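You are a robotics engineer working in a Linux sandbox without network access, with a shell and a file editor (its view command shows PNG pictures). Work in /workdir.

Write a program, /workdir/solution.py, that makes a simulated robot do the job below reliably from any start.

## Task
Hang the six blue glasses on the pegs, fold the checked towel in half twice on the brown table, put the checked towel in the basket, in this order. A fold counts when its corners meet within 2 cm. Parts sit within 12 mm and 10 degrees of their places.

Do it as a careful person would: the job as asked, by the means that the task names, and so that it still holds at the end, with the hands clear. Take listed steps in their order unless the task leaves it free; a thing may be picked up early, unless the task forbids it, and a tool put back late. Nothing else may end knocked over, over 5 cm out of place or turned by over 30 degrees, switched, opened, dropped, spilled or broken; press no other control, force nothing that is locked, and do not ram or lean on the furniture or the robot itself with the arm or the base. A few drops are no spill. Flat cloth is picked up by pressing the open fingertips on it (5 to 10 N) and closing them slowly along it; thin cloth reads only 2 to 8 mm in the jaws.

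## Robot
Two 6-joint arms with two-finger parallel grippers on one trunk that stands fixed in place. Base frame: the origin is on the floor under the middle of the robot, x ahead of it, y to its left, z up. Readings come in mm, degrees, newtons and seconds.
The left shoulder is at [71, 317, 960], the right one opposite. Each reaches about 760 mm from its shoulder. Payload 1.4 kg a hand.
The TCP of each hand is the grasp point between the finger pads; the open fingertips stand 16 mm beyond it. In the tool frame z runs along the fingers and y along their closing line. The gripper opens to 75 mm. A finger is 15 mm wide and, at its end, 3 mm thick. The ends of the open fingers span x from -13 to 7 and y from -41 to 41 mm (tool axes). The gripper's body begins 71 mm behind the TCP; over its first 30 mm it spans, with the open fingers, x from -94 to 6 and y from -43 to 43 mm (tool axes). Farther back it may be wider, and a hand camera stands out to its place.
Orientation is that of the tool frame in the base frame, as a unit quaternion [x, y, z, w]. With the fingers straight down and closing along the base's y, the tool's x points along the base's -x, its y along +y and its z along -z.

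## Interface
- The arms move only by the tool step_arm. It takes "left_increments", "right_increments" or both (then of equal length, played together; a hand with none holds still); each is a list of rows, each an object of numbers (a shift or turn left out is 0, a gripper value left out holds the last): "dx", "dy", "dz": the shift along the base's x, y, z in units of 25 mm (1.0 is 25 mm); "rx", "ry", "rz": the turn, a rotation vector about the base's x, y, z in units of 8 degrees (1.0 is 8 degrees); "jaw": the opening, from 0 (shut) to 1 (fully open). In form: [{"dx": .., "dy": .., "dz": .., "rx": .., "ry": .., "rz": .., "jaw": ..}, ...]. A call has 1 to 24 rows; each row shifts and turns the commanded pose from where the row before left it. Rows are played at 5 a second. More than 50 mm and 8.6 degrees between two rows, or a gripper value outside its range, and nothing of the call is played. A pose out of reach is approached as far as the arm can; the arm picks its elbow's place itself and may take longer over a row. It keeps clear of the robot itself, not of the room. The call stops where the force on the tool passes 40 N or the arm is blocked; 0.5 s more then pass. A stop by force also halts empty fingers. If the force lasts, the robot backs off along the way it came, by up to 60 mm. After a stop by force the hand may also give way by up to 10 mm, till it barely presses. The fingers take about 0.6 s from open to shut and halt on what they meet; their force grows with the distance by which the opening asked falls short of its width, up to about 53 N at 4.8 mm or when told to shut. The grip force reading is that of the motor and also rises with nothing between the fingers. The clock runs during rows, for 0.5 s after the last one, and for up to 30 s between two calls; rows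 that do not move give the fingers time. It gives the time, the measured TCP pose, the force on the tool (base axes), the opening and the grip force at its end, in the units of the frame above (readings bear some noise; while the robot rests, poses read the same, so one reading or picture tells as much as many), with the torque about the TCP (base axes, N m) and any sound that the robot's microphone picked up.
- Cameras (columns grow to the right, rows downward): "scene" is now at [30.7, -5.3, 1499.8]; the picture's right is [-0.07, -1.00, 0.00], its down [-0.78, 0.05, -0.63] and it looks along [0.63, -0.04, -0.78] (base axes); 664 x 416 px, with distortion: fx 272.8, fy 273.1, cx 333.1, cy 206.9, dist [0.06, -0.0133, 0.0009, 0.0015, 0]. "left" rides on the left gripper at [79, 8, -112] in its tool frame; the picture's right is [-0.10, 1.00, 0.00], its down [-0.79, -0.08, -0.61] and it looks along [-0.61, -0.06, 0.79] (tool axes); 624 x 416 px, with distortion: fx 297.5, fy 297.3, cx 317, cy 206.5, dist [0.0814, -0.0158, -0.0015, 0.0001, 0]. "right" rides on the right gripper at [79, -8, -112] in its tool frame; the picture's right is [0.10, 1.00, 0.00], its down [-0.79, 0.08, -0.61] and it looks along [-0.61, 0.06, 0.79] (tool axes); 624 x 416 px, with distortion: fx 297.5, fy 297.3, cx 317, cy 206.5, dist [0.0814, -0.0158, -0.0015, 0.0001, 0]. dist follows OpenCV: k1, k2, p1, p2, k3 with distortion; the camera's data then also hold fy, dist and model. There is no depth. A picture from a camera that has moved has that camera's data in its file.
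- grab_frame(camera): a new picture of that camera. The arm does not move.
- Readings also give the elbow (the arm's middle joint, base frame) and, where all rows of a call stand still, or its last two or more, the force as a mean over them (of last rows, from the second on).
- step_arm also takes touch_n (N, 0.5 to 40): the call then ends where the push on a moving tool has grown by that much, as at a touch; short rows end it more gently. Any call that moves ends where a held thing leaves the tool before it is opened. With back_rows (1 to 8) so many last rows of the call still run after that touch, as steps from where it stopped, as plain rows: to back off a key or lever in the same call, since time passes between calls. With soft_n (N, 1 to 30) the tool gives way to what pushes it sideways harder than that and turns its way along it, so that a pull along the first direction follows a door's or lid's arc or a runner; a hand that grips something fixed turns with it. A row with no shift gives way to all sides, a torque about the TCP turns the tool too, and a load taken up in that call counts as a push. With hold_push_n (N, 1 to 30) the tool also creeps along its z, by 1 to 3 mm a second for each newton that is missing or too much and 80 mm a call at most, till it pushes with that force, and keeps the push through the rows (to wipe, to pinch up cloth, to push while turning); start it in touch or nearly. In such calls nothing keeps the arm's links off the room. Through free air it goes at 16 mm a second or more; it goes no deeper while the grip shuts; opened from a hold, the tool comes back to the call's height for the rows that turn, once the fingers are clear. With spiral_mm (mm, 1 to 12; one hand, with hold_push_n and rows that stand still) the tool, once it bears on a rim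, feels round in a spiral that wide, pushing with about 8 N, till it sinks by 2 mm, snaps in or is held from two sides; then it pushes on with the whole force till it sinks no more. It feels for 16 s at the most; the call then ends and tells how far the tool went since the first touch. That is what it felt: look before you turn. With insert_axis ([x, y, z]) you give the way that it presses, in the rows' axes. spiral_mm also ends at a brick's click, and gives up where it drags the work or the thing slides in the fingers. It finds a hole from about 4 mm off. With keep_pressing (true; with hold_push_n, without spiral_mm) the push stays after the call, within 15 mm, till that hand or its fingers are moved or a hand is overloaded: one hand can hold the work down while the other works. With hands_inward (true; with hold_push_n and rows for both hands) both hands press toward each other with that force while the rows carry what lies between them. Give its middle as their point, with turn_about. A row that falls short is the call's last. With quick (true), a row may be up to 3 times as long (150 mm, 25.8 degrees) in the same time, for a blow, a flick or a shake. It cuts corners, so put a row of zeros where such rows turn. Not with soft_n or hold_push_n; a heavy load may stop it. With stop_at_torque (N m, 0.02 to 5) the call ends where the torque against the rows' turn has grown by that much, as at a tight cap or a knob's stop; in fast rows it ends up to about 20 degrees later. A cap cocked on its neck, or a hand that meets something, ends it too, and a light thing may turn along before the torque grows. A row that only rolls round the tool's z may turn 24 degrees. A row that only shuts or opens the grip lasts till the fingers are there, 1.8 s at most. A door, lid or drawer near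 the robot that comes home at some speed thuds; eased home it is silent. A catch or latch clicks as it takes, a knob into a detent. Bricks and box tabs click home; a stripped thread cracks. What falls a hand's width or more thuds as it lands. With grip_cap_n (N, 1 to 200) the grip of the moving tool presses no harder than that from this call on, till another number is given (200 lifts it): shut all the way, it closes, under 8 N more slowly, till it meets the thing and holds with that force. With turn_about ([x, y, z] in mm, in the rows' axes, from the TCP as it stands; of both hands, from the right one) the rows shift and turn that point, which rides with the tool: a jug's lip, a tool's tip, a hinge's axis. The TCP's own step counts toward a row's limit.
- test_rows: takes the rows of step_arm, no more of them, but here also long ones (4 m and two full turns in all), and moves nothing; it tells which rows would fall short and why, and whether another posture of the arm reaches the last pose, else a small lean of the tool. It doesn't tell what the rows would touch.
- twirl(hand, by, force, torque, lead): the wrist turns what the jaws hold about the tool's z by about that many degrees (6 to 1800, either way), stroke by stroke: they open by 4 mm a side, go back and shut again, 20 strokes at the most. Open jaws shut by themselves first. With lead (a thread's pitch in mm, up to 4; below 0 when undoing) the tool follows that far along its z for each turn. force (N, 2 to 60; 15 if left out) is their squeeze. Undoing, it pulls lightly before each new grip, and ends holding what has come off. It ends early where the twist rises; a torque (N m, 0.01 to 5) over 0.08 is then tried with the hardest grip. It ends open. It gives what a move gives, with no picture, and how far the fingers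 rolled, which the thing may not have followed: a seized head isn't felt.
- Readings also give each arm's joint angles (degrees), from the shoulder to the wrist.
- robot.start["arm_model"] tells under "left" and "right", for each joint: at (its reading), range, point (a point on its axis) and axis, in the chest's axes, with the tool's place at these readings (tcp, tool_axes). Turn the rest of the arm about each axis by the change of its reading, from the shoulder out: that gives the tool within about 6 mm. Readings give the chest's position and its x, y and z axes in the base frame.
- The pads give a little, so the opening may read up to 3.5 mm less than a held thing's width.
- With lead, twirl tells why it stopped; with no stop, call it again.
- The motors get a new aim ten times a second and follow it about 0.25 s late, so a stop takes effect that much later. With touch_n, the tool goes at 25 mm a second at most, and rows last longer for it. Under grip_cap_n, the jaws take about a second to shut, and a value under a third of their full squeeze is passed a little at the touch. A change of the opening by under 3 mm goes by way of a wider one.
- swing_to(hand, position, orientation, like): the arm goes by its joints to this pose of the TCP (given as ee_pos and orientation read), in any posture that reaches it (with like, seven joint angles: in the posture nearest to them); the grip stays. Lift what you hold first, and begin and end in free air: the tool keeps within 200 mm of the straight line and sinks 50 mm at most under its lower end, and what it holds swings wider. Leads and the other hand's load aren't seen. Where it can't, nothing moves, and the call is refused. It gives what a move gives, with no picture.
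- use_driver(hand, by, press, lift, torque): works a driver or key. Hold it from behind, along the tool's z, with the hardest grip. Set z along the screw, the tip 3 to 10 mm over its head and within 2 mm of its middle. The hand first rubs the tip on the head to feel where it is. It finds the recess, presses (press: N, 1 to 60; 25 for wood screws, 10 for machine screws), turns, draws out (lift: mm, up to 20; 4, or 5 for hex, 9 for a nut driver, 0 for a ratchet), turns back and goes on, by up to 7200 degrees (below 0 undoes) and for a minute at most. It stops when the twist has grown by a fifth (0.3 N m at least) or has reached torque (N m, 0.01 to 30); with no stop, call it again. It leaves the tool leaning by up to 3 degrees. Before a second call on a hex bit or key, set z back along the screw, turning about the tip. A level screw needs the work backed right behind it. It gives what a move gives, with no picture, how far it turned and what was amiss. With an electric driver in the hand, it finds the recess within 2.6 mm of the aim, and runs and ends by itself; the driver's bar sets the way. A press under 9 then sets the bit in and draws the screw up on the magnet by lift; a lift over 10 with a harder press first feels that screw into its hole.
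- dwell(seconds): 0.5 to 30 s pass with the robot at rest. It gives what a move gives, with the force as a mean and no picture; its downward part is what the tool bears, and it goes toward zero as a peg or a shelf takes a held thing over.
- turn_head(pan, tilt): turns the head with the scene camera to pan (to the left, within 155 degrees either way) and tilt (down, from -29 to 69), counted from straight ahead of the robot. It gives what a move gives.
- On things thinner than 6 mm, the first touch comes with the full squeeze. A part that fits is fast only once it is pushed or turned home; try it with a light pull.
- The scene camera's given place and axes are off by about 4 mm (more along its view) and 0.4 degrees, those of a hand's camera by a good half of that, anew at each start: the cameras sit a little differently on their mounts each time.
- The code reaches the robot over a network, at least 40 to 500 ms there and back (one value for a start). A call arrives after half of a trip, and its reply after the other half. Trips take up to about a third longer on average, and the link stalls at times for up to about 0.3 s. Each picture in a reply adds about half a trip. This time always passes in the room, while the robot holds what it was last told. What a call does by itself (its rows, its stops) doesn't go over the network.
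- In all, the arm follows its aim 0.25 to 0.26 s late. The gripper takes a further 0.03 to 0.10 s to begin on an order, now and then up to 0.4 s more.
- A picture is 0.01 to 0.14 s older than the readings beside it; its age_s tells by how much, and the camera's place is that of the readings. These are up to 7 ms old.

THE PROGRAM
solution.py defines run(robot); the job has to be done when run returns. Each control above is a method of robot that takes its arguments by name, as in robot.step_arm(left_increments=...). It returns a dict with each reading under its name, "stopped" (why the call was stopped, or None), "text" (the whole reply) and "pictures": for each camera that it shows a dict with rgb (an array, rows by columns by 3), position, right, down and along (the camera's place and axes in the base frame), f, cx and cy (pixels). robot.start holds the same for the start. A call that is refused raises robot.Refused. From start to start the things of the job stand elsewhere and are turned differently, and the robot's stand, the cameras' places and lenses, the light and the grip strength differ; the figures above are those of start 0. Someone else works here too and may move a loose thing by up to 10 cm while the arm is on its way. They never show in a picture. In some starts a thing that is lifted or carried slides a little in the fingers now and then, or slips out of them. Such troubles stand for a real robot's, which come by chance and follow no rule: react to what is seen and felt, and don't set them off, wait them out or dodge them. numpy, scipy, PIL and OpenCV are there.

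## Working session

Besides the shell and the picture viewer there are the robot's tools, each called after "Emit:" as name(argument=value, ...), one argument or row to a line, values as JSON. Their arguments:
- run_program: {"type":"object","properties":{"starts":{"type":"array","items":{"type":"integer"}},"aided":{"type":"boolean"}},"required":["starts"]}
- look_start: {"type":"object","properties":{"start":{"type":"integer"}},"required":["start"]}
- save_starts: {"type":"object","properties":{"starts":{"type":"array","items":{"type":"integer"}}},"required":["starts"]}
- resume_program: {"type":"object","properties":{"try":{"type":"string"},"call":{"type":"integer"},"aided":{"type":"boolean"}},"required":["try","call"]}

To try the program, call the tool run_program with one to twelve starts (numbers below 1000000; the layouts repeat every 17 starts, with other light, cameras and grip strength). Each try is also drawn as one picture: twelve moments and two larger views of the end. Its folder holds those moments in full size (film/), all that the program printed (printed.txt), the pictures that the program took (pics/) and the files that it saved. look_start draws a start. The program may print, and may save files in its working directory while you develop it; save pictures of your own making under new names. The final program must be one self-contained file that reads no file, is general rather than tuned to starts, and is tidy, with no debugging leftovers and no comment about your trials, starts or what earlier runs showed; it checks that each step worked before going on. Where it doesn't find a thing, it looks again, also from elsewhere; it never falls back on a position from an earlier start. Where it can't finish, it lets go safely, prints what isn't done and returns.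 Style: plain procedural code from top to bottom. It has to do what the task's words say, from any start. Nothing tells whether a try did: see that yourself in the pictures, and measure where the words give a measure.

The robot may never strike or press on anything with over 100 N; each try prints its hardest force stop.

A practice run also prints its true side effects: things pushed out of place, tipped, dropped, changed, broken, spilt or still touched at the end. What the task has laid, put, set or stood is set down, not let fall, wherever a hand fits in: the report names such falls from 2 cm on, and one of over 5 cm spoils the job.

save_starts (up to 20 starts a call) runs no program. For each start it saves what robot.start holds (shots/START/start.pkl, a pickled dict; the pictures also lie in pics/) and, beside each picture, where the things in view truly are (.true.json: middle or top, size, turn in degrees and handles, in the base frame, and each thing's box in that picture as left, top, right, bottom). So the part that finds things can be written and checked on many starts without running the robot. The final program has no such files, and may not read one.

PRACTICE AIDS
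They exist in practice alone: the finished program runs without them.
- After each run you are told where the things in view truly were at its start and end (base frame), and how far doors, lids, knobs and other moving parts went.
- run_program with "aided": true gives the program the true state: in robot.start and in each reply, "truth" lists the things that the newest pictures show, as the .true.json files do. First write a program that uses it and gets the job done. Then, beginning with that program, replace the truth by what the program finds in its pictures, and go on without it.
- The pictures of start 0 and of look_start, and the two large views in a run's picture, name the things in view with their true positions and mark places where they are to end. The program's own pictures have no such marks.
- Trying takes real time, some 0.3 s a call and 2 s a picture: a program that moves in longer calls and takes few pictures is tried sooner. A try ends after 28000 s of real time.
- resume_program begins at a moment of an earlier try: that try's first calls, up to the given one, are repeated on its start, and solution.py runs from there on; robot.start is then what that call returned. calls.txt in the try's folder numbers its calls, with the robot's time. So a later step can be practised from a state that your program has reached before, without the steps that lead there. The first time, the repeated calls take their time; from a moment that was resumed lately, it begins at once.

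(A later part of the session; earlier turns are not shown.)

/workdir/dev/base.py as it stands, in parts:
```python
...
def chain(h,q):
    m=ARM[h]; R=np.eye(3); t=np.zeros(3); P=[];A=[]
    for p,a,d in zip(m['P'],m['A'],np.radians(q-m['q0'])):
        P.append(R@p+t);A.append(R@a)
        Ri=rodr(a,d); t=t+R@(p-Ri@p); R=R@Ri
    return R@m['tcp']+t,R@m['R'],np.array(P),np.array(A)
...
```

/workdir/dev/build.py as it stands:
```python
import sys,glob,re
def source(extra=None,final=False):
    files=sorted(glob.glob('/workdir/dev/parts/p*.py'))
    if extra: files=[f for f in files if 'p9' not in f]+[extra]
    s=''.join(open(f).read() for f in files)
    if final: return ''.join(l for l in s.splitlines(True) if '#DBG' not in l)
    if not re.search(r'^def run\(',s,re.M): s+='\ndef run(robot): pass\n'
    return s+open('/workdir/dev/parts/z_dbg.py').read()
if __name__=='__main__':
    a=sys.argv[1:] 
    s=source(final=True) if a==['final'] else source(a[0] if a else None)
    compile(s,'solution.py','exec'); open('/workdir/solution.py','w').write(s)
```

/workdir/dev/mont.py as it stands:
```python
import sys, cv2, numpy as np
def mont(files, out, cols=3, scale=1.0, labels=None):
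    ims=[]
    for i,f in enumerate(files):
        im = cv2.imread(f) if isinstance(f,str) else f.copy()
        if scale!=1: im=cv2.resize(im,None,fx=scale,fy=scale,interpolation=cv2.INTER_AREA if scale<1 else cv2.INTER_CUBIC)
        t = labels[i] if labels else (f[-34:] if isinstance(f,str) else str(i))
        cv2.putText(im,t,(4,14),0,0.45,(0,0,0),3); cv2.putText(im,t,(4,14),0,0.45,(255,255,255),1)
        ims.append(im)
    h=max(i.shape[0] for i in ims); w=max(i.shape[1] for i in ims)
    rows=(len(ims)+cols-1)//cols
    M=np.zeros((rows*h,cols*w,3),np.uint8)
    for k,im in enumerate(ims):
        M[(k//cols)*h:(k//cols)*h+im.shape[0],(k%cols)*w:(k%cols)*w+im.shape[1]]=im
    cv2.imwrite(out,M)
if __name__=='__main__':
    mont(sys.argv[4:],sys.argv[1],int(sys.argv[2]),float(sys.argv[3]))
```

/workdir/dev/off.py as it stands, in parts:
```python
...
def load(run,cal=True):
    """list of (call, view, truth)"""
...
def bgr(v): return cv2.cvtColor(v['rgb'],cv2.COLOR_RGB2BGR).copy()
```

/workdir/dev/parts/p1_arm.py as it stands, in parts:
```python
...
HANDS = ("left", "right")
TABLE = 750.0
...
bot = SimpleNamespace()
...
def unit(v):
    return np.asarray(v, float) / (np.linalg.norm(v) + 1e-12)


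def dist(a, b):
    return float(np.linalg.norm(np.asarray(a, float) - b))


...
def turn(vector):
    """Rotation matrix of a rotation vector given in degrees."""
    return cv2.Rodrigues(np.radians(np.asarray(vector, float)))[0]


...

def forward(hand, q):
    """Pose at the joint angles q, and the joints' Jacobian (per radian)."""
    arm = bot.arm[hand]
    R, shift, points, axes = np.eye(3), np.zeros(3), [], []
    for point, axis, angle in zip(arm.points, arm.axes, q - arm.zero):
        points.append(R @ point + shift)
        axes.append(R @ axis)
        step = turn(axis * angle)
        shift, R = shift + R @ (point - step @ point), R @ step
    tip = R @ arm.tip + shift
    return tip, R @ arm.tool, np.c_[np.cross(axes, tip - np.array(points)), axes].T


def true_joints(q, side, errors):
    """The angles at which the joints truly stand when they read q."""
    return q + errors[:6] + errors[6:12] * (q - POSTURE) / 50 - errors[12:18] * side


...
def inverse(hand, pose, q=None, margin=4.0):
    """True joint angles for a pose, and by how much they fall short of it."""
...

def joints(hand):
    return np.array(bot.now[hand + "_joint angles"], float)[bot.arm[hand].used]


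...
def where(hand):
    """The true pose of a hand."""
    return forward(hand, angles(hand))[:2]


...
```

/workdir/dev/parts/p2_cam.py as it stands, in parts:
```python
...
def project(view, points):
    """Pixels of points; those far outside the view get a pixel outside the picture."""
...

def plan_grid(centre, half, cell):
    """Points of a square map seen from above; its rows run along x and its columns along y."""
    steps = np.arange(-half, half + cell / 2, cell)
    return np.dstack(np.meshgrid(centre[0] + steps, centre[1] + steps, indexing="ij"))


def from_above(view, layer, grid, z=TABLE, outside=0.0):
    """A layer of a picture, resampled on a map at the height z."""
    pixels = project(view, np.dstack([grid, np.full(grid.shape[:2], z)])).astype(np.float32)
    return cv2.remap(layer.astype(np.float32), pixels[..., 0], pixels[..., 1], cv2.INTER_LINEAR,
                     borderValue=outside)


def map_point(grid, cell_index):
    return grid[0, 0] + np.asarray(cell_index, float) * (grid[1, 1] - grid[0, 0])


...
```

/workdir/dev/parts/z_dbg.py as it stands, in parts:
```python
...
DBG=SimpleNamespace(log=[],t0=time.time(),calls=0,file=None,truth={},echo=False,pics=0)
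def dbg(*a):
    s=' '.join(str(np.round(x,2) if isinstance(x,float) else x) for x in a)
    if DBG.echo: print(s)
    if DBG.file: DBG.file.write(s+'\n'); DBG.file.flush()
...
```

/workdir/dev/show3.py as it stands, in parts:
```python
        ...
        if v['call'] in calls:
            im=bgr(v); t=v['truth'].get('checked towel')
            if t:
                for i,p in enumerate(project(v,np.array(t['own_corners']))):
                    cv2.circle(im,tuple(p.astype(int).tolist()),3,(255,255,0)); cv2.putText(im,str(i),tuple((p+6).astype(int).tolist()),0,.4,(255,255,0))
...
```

View /workdir/dev/m1.png

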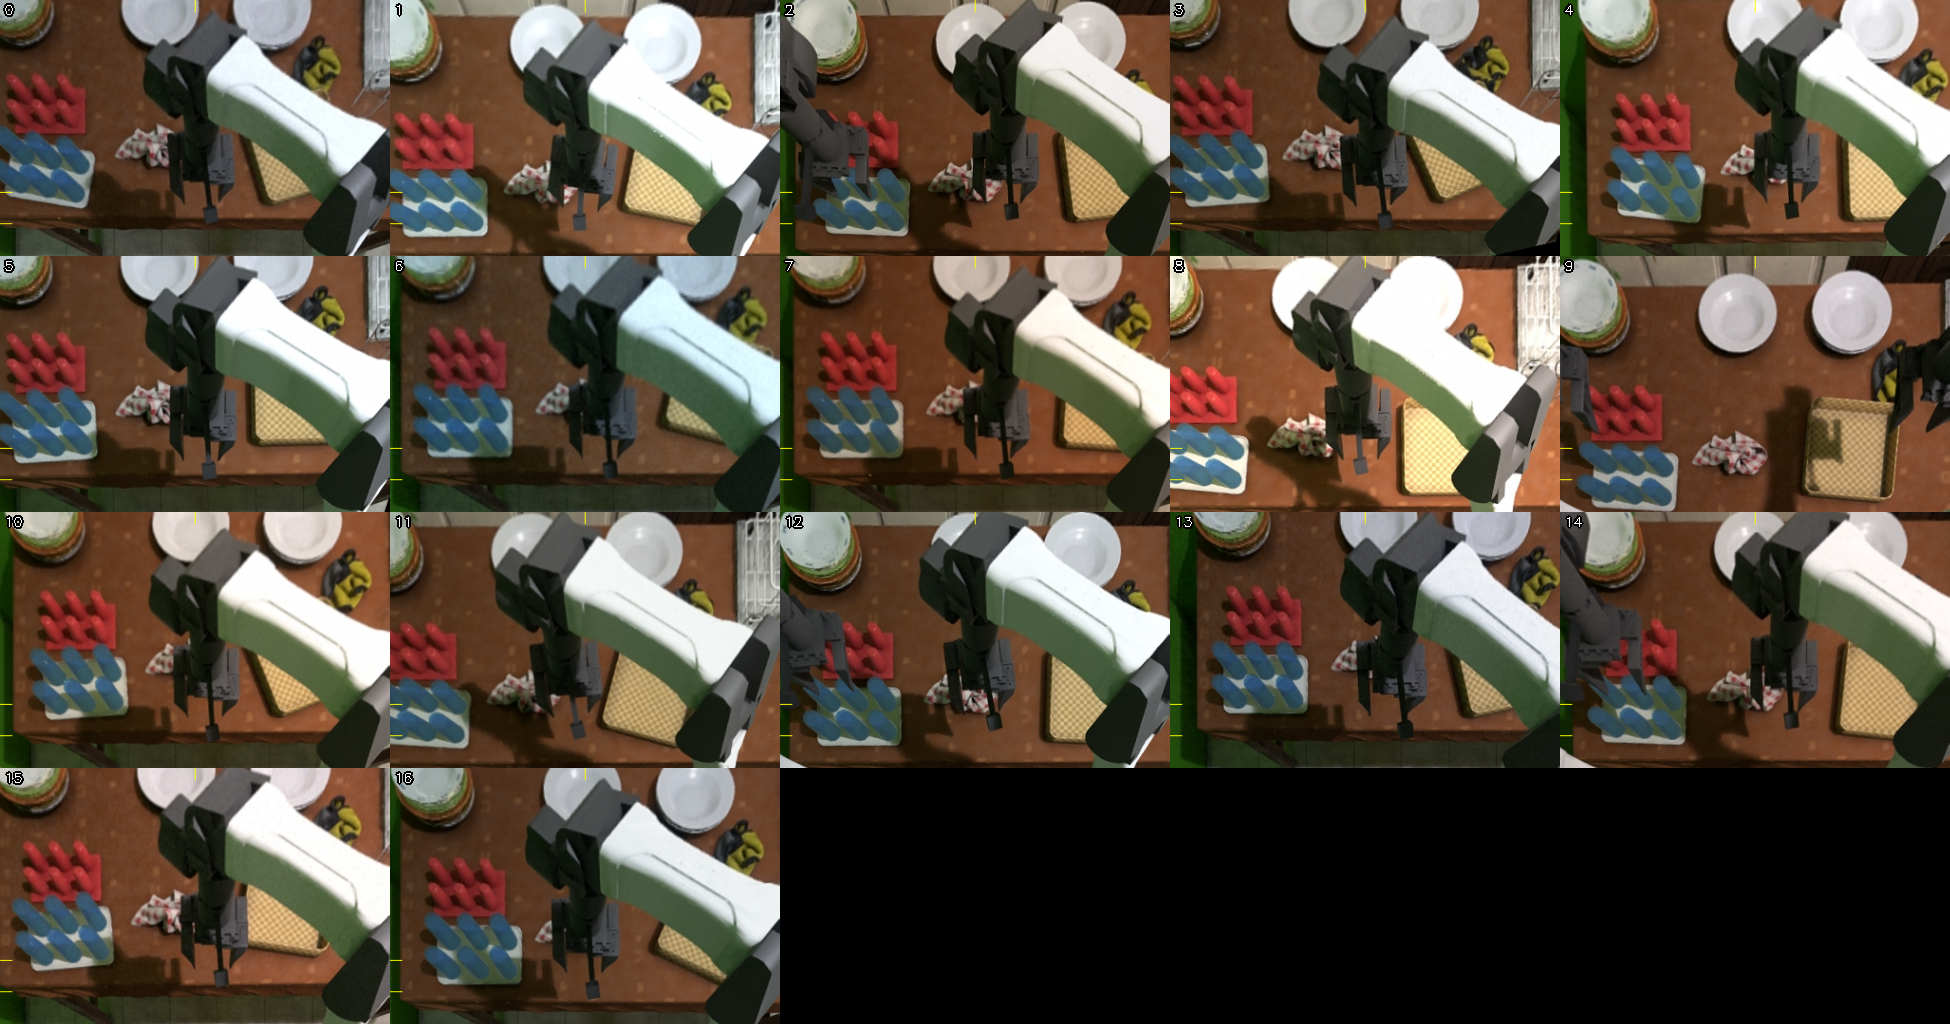

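```bash
cd /workdir/dev; python3 - <<'EOF'
s=open('parts/p1_arm.py').read()
a=s.index('def forward('); b=s.index('def true_joints(')
s=s[:a]+'''def chain(hand, q):
    """Pose at the joint angles q, and a point and the axis of each joint."""
    arm = bot.arm[hand]
    R, shift, points, axes = np.eye(3), np.zeros(3), [], []
    for point, axis, angle in zip(arm.points, arm.axes, q - arm.zero):
        points.append(R @ point + shift)
        axes.append(R @ axis)
        step = turn(axis * angle)
        shift, R = shift + R @ (point - step @ point), R @ step
    return R @ arm.tip + shift, R @ arm.tool, np.array(points), np.array(axes)


def forward(hand, q):
    """Pose at the joint angles q, and the joints' Jacobian (per radian)."""
    tip, R, points, axes = chain(hand, q)
    return tip, R, np.c_[np.cross(axes, tip - points), axes].T


def arm_balls(hand, q):
    """Centres and radii of balls that cover an arm, its gripper's body and its camera."""
    tip, R, points, _ = chain(hand, q)
    spine = [*points[1:5], tip - 135 * R[:, 2]]
    balls = [(a + (b - a) * s, 52) for a, b in zip(spine, spine[1:]) for s in np.linspace(0, 1, 6)]
    balls += [(tip + R @ offset, radius) for offset, radius in (
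        ((-40, 25, -105), 42), ((-40, -25, -105), 42), ((-5, 0, -50), 28),
        ((40, 0, -150), 22), ((80, 0, -135), 26))]
    return np.array([np.r_[centre, radius] for centre, radius in balls])


'''+s[b:]
s=s.replace('''def joints(hand):''','''def clearance(poses):
    """The gap between the two arms at these poses."""
    a, b = (arm_balls(hand, inverse(hand, poses[hand])[0]) for hand in HANDS)
    return (np.linalg.norm(a[:, None, :3] - b[:, :3], axis=2) - a[:, 3:] - b[:, 3]).min()


def joints(hand):''')
open('parts/p1_arm.py','w').write(s)

s=open('parts/p2_cam.py').read()
s=s.replace('''def plan_grid(''','''def robot_mask(view):
    """The pixels that the robot itself may cover."""
    mask = np.zeros(view["u"].shape, np.uint8)
    for hand in HANDS:
        q = true_joints(view["joints"][hand], view["sides"][hand], bot.arm[hand].errors)
        tip, R, _ = forward(hand, q)
        half = view["widths"][hand] / 2
        parts = [[(x, side * (half + y), z) for xs, ys, z in (((-14, 4), (-2, 5), 2), ((-30, 8), (-2, 36), -78))
                  for x in xs for y in ys] for side in (-1, 1)]
        parts.append(list(itertools.product((-60, 8), (-62, 62), (-95, -72))))
        for part in parts:
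            pixels = project(view, tip + np.array(part) @ R.T)
            if pixels.min() > -150:
                cv2.fillConvexPoly(mask, cv2.convexHull(pixels.astype(np.int32)), 1)
        for ball in arm_balls(hand, q) if hand != view["name"] else []:
            reach, pixel = dist(ball[:3], view["place"]), project(view, ball[:3])
            depth = (ball[:3] - view["place"]) @ view["axes"][2]
            if depth > 0.5 * reach:
                cv2.circle(mask, pixel.astype(int).tolist(), int(view["f"] * ball[3] * reach / depth ** 2), 1, -1)
    return mask > 0


def plan_grid(''')
s=s.replace('''def map_point(''','''def disc(radius):
    return cv2.getStructuringElement(cv2.MORPH_ELLIPSE, (2 * int(radius) + 1,) * 2)


def grown(mask, cells):
    return cv2.dilate(mask.astype(np.uint8), disc(cells)) > 0


def shrunk(mask, cells):
    return cv2.erode(mask.astype(np.uint8), disc(cells)) > 0


def biggest(mask, weight=None):
    labels, count = ndi.label(mask)
    sizes = ndi.sum(mask if weight is None else weight, labels, np.arange(1, count + 1))
    return labels == 1 + np.argmax(sizes) if count else mask


def map_point(''')
open('parts/p2_cam.py','w').write(s)
EOF
cat > parts/p4_towel_see.py <<'EOF'


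# ---------------------------------------------------------------- seeing the towel

SIDE = 300.0    # of the open towel


def towel_map(view, centre, half, cell, z=TABLE + 2):
    """The towel seen from above: its grid, its mask and the cells where it cannot be told."""
    grid = plan_grid(centre, half, cell)
    u, v = view["u"], view["v"]
    hidden = from_above(view, robot_mask(view), grid, z, outside=1.0) > 0.01
    other = (v - u > 0.25) & (v > 0.05)
    cloth = np.maximum.reduce([(v + 0.22) * 2, 0.58 - (u - v), u - 0.6])
    cloth = (from_above(view, np.where(other, -0.3, np.clip(cloth, -0.3, 0.3)), grid, z, -1.0) > 0) & ~hidden
    red = (from_above(view, (u > 0.55) & (u + v > 0.15), grid, z) > 0.5) & ~hidden
    pale = (from_above(view, (u < 0.12) & (u - v < 0.5) & ~other, grid, z) > 0.5) & ~hidden
    red &= ~grown(shrunk(red, 17 / cell), 25 / cell)
    checks = grown(red & grown(pale, 14 / cell), 42 / cell)
    blocked = (grid[..., 0] < bot.edge + 2) | (grid[..., 1] > bot.lane[1]) | (grid[..., 1] < bot.lane[0])
    cloth = shrunk(grown(cloth & checks & ~blocked, 3 / cell), 3 / cell)
    cloth = grown(shrunk(ndi.binary_fill_holes(cloth), 2 / cell), 2 / cell)
    return SimpleNamespace(grid=grid, cell=cell, mask=biggest(cloth, red), unknown=hidden | blocked)


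def outline(towel):
    """The towel's outline in steps of 1 mm, and where it is truly seen."""
    contours = cv2.findContours(towel.mask.astype(np.uint8), cv2.RETR_EXTERNAL, cv2.CHAIN_APPROX_NONE)[0]
    if not contours or len(contours[0]) * towel.cell < 80:
        return np.zeros((0, 2)), np.zeros(0, bool)
    cells = contours[0][:, 0, ::-1]
    doubtful = grown(np.pad(towel.unknown[1:-1, 1:-1], 1, constant_values=True), 4 / towel.cell)
    line = ndi.gaussian_filter1d(map_point(towel.grid, cells), 1.5 / towel.cell, axis=0, mode="wrap")
    along = np.r_[0, np.cumsum(np.linalg.norm(np.diff(line, axis=0), axis=1))]
    steps = np.arange(along[-1])
    return (np.array([np.interp(steps, along, column) for column in line.T]).T,
            np.interp(steps, along, doubtful[tuple(cells.T)]) == 0)


def fit_line(points):
    """A point and the direction of the line through points, and how far they stray from it."""
    middle = points.mean(0)
    _, spread, axes = np.linalg.svd(points - middle, full_matrices=False)
    return middle, axes[0] * np.sign(axes[0] @ (points[-1] - points[0])), spread[1] / len(points) ** 0.5


def tips(towel, span=40):
    """The pointed places of the towel's outline."""
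    line, seen = outline(towel)
    if len(line) < 3 * span:
        return []
    before, after = np.roll(line, span // 2, 0) - line, np.roll(line, -span // 2, 0) - line
    turning = np.sign(cv2.contourArea(line.astype(np.float32), True))
    opening = (turning * (np.arctan2(*before.T[::-1]) - np.arctan2(*after.T[::-1]))) % (2 * np.pi)
    found = []
    for i in np.flatnonzero((opening == ndi.minimum_filter1d(opening, span, mode="wrap")) & (opening < 2.6)):
        if not seen.take(range(i - span * 3 // 4, i + span * 3 // 4), mode="wrap").all():
            continue
        (a, da, stray_a), (b, db, stray_b) = (
            fit_line(line.take(i + way * np.arange(7, span), 0, mode="wrap")) for way in (-1, 1))
        angle = np.degrees(np.arccos(np.clip(da @ db, -1, 1)))
        tip = SimpleNamespace(at=line[i], inward=unit(unit(a - line[i]) + unit(b - line[i])), angle=angle,
                              edges=(da, db), stray=max(stray_a, stray_b), blunt=20.0)
        if 25 < angle < 150:
            meeting = a + da * np.linalg.solve(np.c_[da, -db], b - a)[0]
            tip.blunt = dist(meeting, line[i])
            if tip.blunt < 8:
                tip.at = meeting
        found.append(tip)
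    return found


def find_lane(view):
    """The table's near edge, and the free room between the things on either side of the towel."""
    grid = plan_grid((500, 50), 450, 3.0)
    u, v = view["u"], view["v"]
    known = from_above(view, robot_mask(view), grid, outside=1.0) < 0.01
    lit = (np.hypot(u - 0.4, v + 0.44) < 0.12) & (view["light"][..., 0] > 0.72)
    lit = from_above(view, lit, grid) > 0.5
    share = (lit & known)[:, 50:250].sum(1) / np.maximum(known[:, 50:250].sum(1), 40)
    bot.edge = grid[np.argmax(ndi.minimum_filter1d(share, 15, origin=-7) > 0.2), 0, 0]
    bot.near = max(bot.edge + 30, 320.0)
    bot.lane = (-1000.0, 1000.0)
    towel = towel_map(view, (500, 50), 450, 3.0)
    table = (u > 0.08) & (u < 0.58) & (v < -0.3) & (u - v > 0.66) & ((u > 0.27) | (v < -0.62) | (view["light"][..., 0] < 0.5))
    table &= view["light"][..., 1] < 1.15
    things = shrunk((from_above(view, table, grid) < 0.5) & ~grown(towel.mask, 3), 1)
    band = (grid[:, 0, 0] > bot.near - 10) & (grid[:, 0, 0] < bot.near + SIDE + 10)
    free = biggest(things[band].sum(0) < 3)
    bot.lane = (grid[0, free, 1].min() + 4, grid[0, free, 1].max() - 4)
    dbg("lane", bot.edge, bot.near, bot.lane)  #DBG
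EOF
cat > t_tw.py <<'EOF'
from off import *
def draw(v,t,T=None,size=420):
    im=from_above(v,bgr(v),t.grid,752).astype(np.uint8); im[t.unknown]//=2
    k=size/len(im); im=cv2.resize(im,(size,size),interpolation=cv2.INTER_CUBIC)
    px=lambda p:tuple((((np.asarray(p)-t.grid[0,0])/t.cell+.5)[::-1]*k).astype(int).tolist())
    for p,s in zip(*outline(t)): cv2.circle(im,px(p),0,(0,255,0) if s else (255,0,255))
    im2=[]
    for tp in (tips(t) if T is None else T):
        cv2.line(im,px(tp.at),px(tp.at+tp.inward*15),(255,255,0)); cv2.circle(im,px(tp.at),3,(255,255,0)); im2.append((px(tp.at),f"{tp.angle:.0f}/{tp.stray:.1f}/{tp.blunt:.0f}"))
    tr=v.get('truth',{}).get('checked towel')
    if tr:
        for c in tr['own_corners']: cv2.circle(im,px(c[:2]),2,(255,0,0),-1)
    im=im[::-1,::-1].copy()
    for (x,y),s in im2: cv2.putText(im,s,(size-x-25,size-y-6),0,.36,(0,255,255))
    return im
if __name__=='__main__':
  ims=[]
  for s in (0,7,9,12,3,4,5,10):
    V=load(f'007_start{s}'); sc=[v for v in V if v['name']=='scene']; find_lane(sc[1])
    for v in ([sc[1]] if s in (0,7,9,12) else [])+[v for v in sc if v['call'] in (62,64,84,85) and s!=3 or v['call']==62]:
        ims.append(draw(v,towel_map(v,(480,np.mean(bot.lane)),280,1.5)))
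    for v in V:
        if v['name']!='scene' and (s,v['call']) in ((3,31),(4,46),(4,64),(5,47),(5,31),(10,47),(10,66),(3,64),(4,68)):
            p=forward(v['name'],true_joints(v['joints'][v['name']],0,bot.arm[v['name']].errors))[0]
            ims.append(draw(v,towel_map(v,p[:2],130,1.0)))
  mont(ims,'m1.png',5,0.95)
EOF
python3 t_tw.py
```

```text
lane 317.0 347.0 (np.float64(-150.0), np.float64(13.0))
lane 317.0 347.0 (np.float64(18.0), np.float64(220.0))
lane 185.0 320.0 (np.float64(-144.0), np.float64(37.0))
lane 218.0 320.0 (np.float64(-240.0), np.float64(-11.0))
lane 311.0 341.0 (np.float64(-120.0), np.float64(22.0))
lane 260.0 320.0 (np.float64(-279.0), np.float64(-59.0))
lane 317.0 347.0 (np.float64(-171.0), np.float64(100.0))
lane 311.0 341.0 (np.float64(102.0), np.float64(208.0))
```

View /workdir/dev/m1.png

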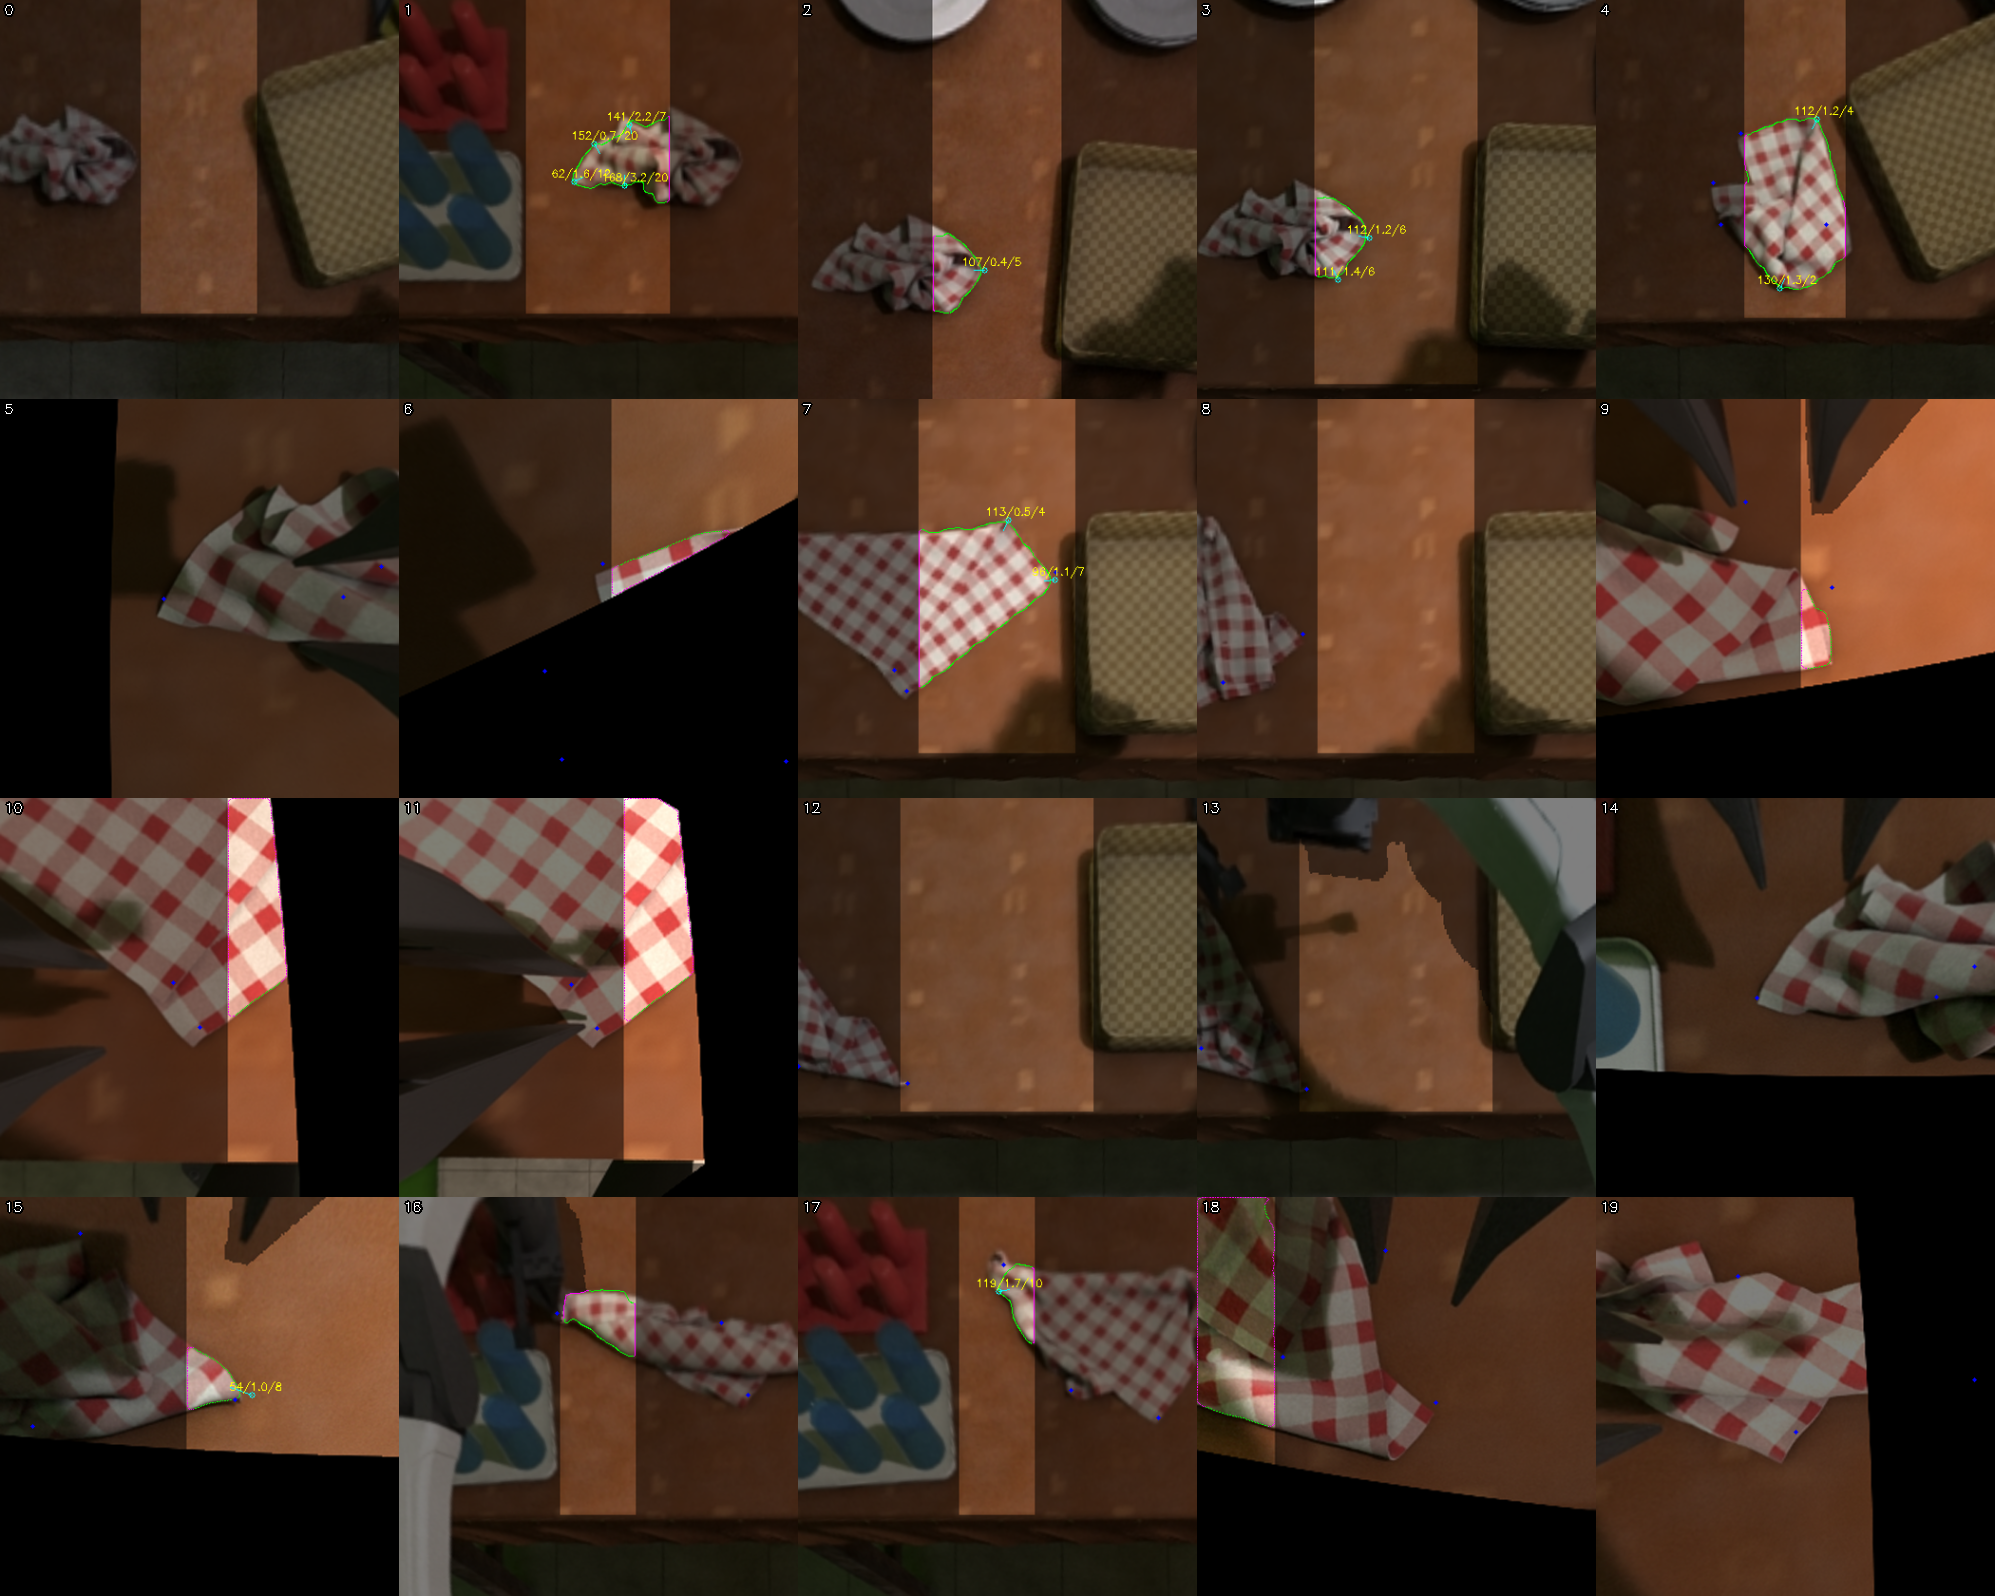

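```bash
cd /workdir; ls; ls dev dev/parts runs; wc -l dev/parts/*; cat dev/parts/p1_arm.py
```

```text
dev
pics
runs
shots
solution.py
start0
dev:
an1.py
an2.py
base.py
build.py
cl.py
col.py
col2.py
e1.py
e2.py
e3.py
e4.py
e4_.py
f10.png
f3.png
f4.png
f5.png
fit1.pkl
fit1.py
fit2.py
fit3.py
fit4.py
fit5.py
gr.py
m1.png
m2.png
mont.py
off.py
ov.py
parts
poses.pkl
reach.py
show.py
show2.py
show3.py
sil.py
t_c.py
t_cal.py
t_cal2.py
t_cal3.py
t_f.py
t_play.py
t_play2.py
t_r.py
t_top.py
t_tw.py

dev/parts:
p1_arm.py
p2_cam.py
p4_towel_see.py
z_dbg.py

runs:
001_start0
003_start3
004_start3
005_start10
005_start3
005_start4
005_start5
006_start10
006_start3
006_start4
006_start5
007_start0
007_start10
007_start12
007_start3
007_start4
007_start5
007_start7
007_start9
  328 dev/parts/p1_arm.py
  272 dev/parts/p2_cam.py
   91 dev/parts/p4_towel_see.py
   50 dev/parts/z_dbg.py
  741 total
"""Hang six glasses on their pegs, spread and fold the towel twice, lay it in the basket.

Lengths are in mm and angles in degrees, in the robot's base frame.
A pose is a pair (place of the fingertips, rotation matrix of the tool).
"""
import itertools
from types import SimpleNamespace

import cv2
import numpy as np
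from scipy import ndimage as ndi
from scipy.optimize import least_squares
from scipy.spatial.transform import Rotation

HANDS = ("left", "right")
TABLE = 750.0
UP = np.array([0.0, 0.0, 1.0])
TIP = np.array([5.0, 0.0, 16.0])                            # fingertips in the tool frame
FULL_JAW = 75.0
POSTURE = np.array([0.0, 30.0, 88.0, 38.0, 90.0, 0.0])      # usual joint angles at work
FRICTION = np.array([0.22, 1.0, 1.0, 0.98, 0.76, 0.85])     # how far each joint trails its aim
DROOP = np.array([0.0, -0.1, 0.2, 0.15, 0.1, 0.05])         # where it rests without friction
STIFFNESS = np.array([80.0, 80.0, 80.0, 10.0, 10.0, 10.0])  # N m per radian

bot = SimpleNamespace()


class Trouble(Exception):
    """A step cannot be finished."""


# ---------------------------------------------------------------- geometry

def unit(v):
    return np.asarray(v, float) / (np.linalg.norm(v) + 1e-12)


def dist(a, b):
    return float(np.linalg.norm(np.asarray(a, float) - b))


def at(xy, z):
    return np.array([xy[0], xy[1], z], float)


def heading(v):
    return float(np.degrees(np.arctan2(v[1], v[0])))


def toward(angle):
    return np.array([np.cos(np.radians(angle)), np.sin(np.radians(angle))])


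def wrap(angle, period=360.0):
    return (angle + period / 2) % period - period / 2


def turn(vector):
    """Rotation matrix of a rotation vector given in degrees."""
    return cv2.Rodrigues(np.radians(np.asarray(vector, float)))[0]


def turn_between(a, b):
    """Rotation vector, in degrees, that takes the axes a to the axes b."""
    return np.degrees(Rotation.from_matrix(b @ a.T).as_rotvec())


def tool(azimuth, tilt, roll=0.0):
    """Fingers that lean from straight down by tilt, toward azimuth."""
    return turn([0, 0, azimuth]) @ turn([0, 180 - tilt, 0]) @ turn([0, 0, roll])


# ---------------------------------------------------------------- kinematics

def read_arm_model(start, hand):
    model = start["arm_model"][hand]
    chest, axes = np.array(start["chest position"]), np.array(start["chest axes"]).T
    used = [i for i, (low, high) in enumerate(model["range"]) if high > low]
    tool_axes = Rotation.from_matrix(axes @ np.array(model["tool_axes"]).T).as_matrix()
    return SimpleNamespace(
        used=used, zero=np.array(model["at"])[used], range=np.array(model["range"])[used].T,
        points=np.array(model["point"])[used] @ axes.T + chest,
        axes=np.array([unit(axes @ model["axis"][i]) for i in used]),
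        tip=axes @ model["tcp"] + chest + tool_axes @ TIP, tool=tool_axes,
        side=np.zeros(6),       # which way each joint last turned, from -1 to 1
        errors=np.zeros(24))    # offset, gain and play of the joints, error of the camera's mount


def chain(hand, q):
    """Pose at the joint angles q, and a point and the axis of each joint."""
    arm = bot.arm[hand]
    R, shift, points, axes = np.eye(3), np.zeros(3), [], []
    for point, axis, angle in zip(arm.points, arm.axes, q - arm.zero):
        points.append(R @ point + shift)
        axes.append(R @ axis)
        step = turn(axis * angle)
        shift, R = shift + R @ (point - step @ point), R @ step
    return R @ arm.tip + shift, R @ arm.tool, np.array(points), np.array(axes)


def forward(hand, q):
    """Pose at the joint angles q, and the joints' Jacobian (per radian)."""
    tip, R, points, axes = chain(hand, q)
    return tip, R, np.c_[np.cross(axes, tip - points), axes].T


def arm_balls(hand, q):
    """Centres and radii of balls that cover an arm, its gripper's body and its camera."""
    tip, R, points, _ = chain(hand, q)
    spine = [*points[1:5], tip - 135 * R[:, 2]]
    balls = [(a + (b - a) * s, 52) for a, b in zip(spine, spine[1:]) for s in np.linspace(0, 1, 6)]
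    balls += [(tip + R @ offset, radius) for offset, radius in (
        ((-40, 25, -105), 42), ((-40, -25, -105), 42), ((-5, 0, -50), 28),
        ((40, 0, -150), 22), ((80, 0, -135), 26))]
    return np.array([np.r_[centre, radius] for centre, radius in balls])


def true_joints(q, side, errors):
    """The angles at which the joints truly stand when they read q."""
    return q + errors[:6] + errors[6:12] * (q - POSTURE) / 50 - errors[12:18] * side


def read_joints(angles, side, errors):
    """What the joints read when they truly stand at these angles."""
    return POSTURE + (angles - true_joints(POSTURE, side, errors)) / (1 + errors[6:12] / 50)


def bearing(hand, p):
    return heading(np.asarray(p)[:2] - bot.arm[hand].points[0, :2])


def inverse(hand, pose, q=None, margin=4.0):
    """True joint angles for a pose, and by how much they fall short of it."""
    arm = bot.arm[hand]
    if q is None:
        q = np.r_[bearing(hand, pose[0]) * arm.axes[0, 2], POSTURE[1:]]
    low, high = true_joints(arm.range + [[margin], [-margin]], 0, arm.errors)
    low[2] = 24.0
    weight = np.array([1, 1, 1, 150, 150, 150.0])
    for _ in range(40):
        p, R, J = forward(hand, q)
        miss = weight * np.r_[pose[0] - p, np.radians(turn_between(R, pose[1]))]
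        if np.linalg.norm(miss) < 0.1:
            break
        J = J * weight[:, None]
        step = np.degrees(np.linalg.solve(J.T @ J + 50 * np.eye(6), J.T @ miss))
        stuck = ((q <= low) & (step < 0)) | ((q >= high) & (step > 0))
        if stuck.any():
            J[:, stuck] = 0
            step = np.degrees(np.linalg.solve(J.T @ J + 50 * np.eye(6), J.T @ miss))
        if np.abs(step).max() < 0.005:
            break
        q = np.clip(q + step * min(1.0, 20 / np.abs(step).max()), low, high)
    return q, float(np.linalg.norm(miss))


def reaches(hand, pose, margin=6.0):
    return inverse(hand, pose, margin=margin)[1] < 1


def leaned(hand, p, R):
    """The pose at p with the axes R, leaned outward no more than the arm needs to reach it."""
    across = np.cross(at(toward(bearing(hand, p)), 0), UP)
    poses = [(np.asarray(p, float), turn(across * lean) @ R) for lean in range(0, 80, 5)]
    return next((pose for pose in poses if reaches(hand, pose)), poses[9])


def clearance(poses):
    """The gap between the two arms at these poses."""
    a, b = (arm_balls(hand, inverse(hand, poses[hand])[0]) for hand in HANDS)
    return (np.linalg.norm(a[:, None, :3] - b[:, :3], axis=2) - a[:, 3:] - b[:, 3]).min()


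def joints(hand):
    return np.array(bot.now[hand + "_joint angles"], float)[bot.arm[hand].used]


def angles(hand):
    return true_joints(joints(hand), bot.arm[hand].side, bot.arm[hand].errors)


def where(hand):
    """The true pose of a hand."""
    return forward(hand, angles(hand))[:2]


def width(hand):
    return bot.now[hand + "_width"]


# ---------------------------------------------------------------- motion

def connect(robot):
    bot.robot, bot.now = robot, robot.start
    bot.arm = {hand: read_arm_model(robot.start, hand) for hand in HANDS}
    bot.head_error = np.zeros(6)
    for hand in HANDS:
        restart_aim(hand)


def restart_aim(hand):
    """Take the place where a hand stands as its aim."""
    arm = bot.arm[hand]
    arm.sent, arm.goal = joints(hand), angles(hand)
    arm.aim, arm.push = where(hand), np.zeros(3)


def send(targets, jaws=None, **options):
    """Play joint targets, one a row, as the shifts and turns that step_arm takes."""
    count = max(len(qs) for qs in targets.values())
    for first in range(0, count, 24):
        rows = {}
        for hand, qs in targets.items():
            arm = bot.arm[hand]
            poses = [forward(hand, q)[:2] for q in [arm.sent] + qs[first:first + 24]]
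            arm.sent = qs[first:first + 24][-1]
            rows[hand + "_increments"] = []
            for i, ((p0, R0), (p1, R1)) in enumerate(zip(poses, poses[1:])):
                change = np.r_[(p1 - R1 @ TIP - p0 + R0 @ TIP) / 25, turn_between(R0, R1) / 8]
                row = dict(zip(("dx", "dy", "dz", "rx", "ry", "rz"), change.tolist()))
                if jaws and hand in jaws:
                    row["jaw"] = float(np.broadcast_to(jaws[hand], count)[first + i]) / FULL_JAW
                rows[hand + "_increments"].append(row)
        bot.now = bot.robot.step_arm(**rows, **options)
        dbg_call(targets)  #DBG
        if bot.now["stopped"]:
            for hand in targets:
                restart_aim(hand)
            return False
    return True


def spring(hand, q, force):
    """How far the aim of the soft joints must lie beyond q to press with this force."""
    return np.degrees(forward(hand, q)[2][:3].T @ force / 1000 / STIFFNESS)


def fit_rows(targets, jaws):
    """Put rows between those that shift or turn more than a row may."""
    count = len(next(iter(targets.values())))
    parts = np.ones(count, int)
    for hand, qs in targets.items():
        poses = [forward(hand, q)[:2] for q in [bot.arm[hand].sent] + qs]
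        for i, ((p0, R0), (p1, R1)) in enumerate(zip(poses, poses[1:])):
            size = max(dist(p0, p1) / 45, np.linalg.norm(turn_between(R0, R1)) / 8.2)
            parts[i] = max(parts[i], int(size) + 1)
    for hand, qs in targets.items():
        before = [bot.arm[hand].sent] + qs
        targets[hand] = [a + (b - a) * (k + 1) / n
                         for a, b, n in zip(before, qs, parts) for k in range(n)]
    return targets, {hand: np.repeat(np.broadcast_to(jaw, count), parts)
                     for hand, jaw in (jaws or {}).items()}


def follow(paths, jaws=None, push=None, **options):
    """Lead the hands along lists of poses, with the joints' friction made up for."""
    targets = {}
    for hand, path in paths.items():
        arm = bot.arm[hand]
        force = np.zeros(3) if push is None else np.asarray(push[hand], float)
        targets[hand] = []
        for i, pose in enumerate(path):
            q, short = inverse(hand, pose, arm.goal)
            if short > 5: dbg("SHORT", hand, pose[0], short, q)  #DBG
            arm.side = np.clip(arm.side + (q - arm.goal) / 0.3, -1, 1)
            share = min(1.0, (i + 1) / min(3, len(path)))
            sent = (read_joints(q, arm.side, arm.errors) + FRICTION * arm.side - DROOP
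                    + spring(hand, q, arm.push + (force - arm.push) * share))
            targets[hand].append(np.clip(sent, arm.range[0] + 2.5, arm.range[1] - 2.5))
            arm.goal = q
        arm.aim, arm.push = path[-1], force
    return send(*fit_rows(targets, jaws), **options)


def blend(a, b, share):
    return a[0] + (b[0] - a[0]) * share, turn(turn_between(a[1], b[1]) * share) @ a[1]


def travel(routes, step=35.0, jaws=None, rest=0, **options):
    """Move the hands together in straight legs through poses; step is the mm a row."""
    paths = {hand: [] for hand in routes}
    for leg in range(len(next(iter(routes.values())))):
        ends = {hand: (paths[hand][-1] if leg else bot.arm[hand].aim, route[leg])
                for hand, route in routes.items()}
        count = int(max(max(dist(a[0], b[0]) / step,
                            np.linalg.norm(turn_between(a[1], b[1])) / 6.5)
                        for a, b in ends.values())) + 1
        for hand, (a, b) in ends.items():
            paths[hand] += [blend(a, b, (i + 1) / count) for i in range(count)]
    return follow({hand: path + path[-1:] * rest for hand, path in paths.items()}, jaws, **options)


def go(hand, *route, jaw=None, **options):
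    return travel({hand: route}, jaws=None if jaw is None else {hand: jaw}, **options)


def raised(pose, by):
    return pose[0] + UP * by, pose[1]


def settle(hands, within=2.5, tries=2):
    """Nudge the joints that keep the hands off their aim."""
    for _ in range(tries):
        targets = {}
        for hand in hands:
            arm = bot.arm[hand]
            p, R, J = forward(hand, angles(hand))
            if dist(p, arm.aim[0]) < within and np.linalg.norm(turn_between(R, arm.aim[1])) < within:
                continue
            miss, held = arm.goal - angles(hand), arm.sent + DROOP - joints(hand)
            onward = miss * arm.side > 0.5 * np.abs(miss)
            effect = np.radians(np.abs(miss)) * np.maximum(np.linalg.norm(J[:3], axis=0), 80)
            off = effect > np.where(onward, 0.8, 1.4)
            arm.side = np.where(off, np.sign(miss), arm.side)
            lead = np.where(onward, held, 0.8 * FRICTION * arm.side)
            sent = read_joints(arm.goal, arm.side, arm.errors) + lead - DROOP
            targets[hand] = [np.where(off, sent, arm.sent)] * 3
        if not targets:
            return
        send(*fit_rows(targets, None))


def set_jaws(jaws, rows=3, **options):
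    """Move the fingers evenly to these openings while the arms keep their aim and push."""
    steps = {hand: np.clip(np.linspace(width(hand), jaw, rows + 1)[1:], 0, FULL_JAW)
             for hand, jaw in jaws.items()}
    return send({hand: [bot.arm[hand].sent] * rows for hand in jaws}, steps, **options)
```

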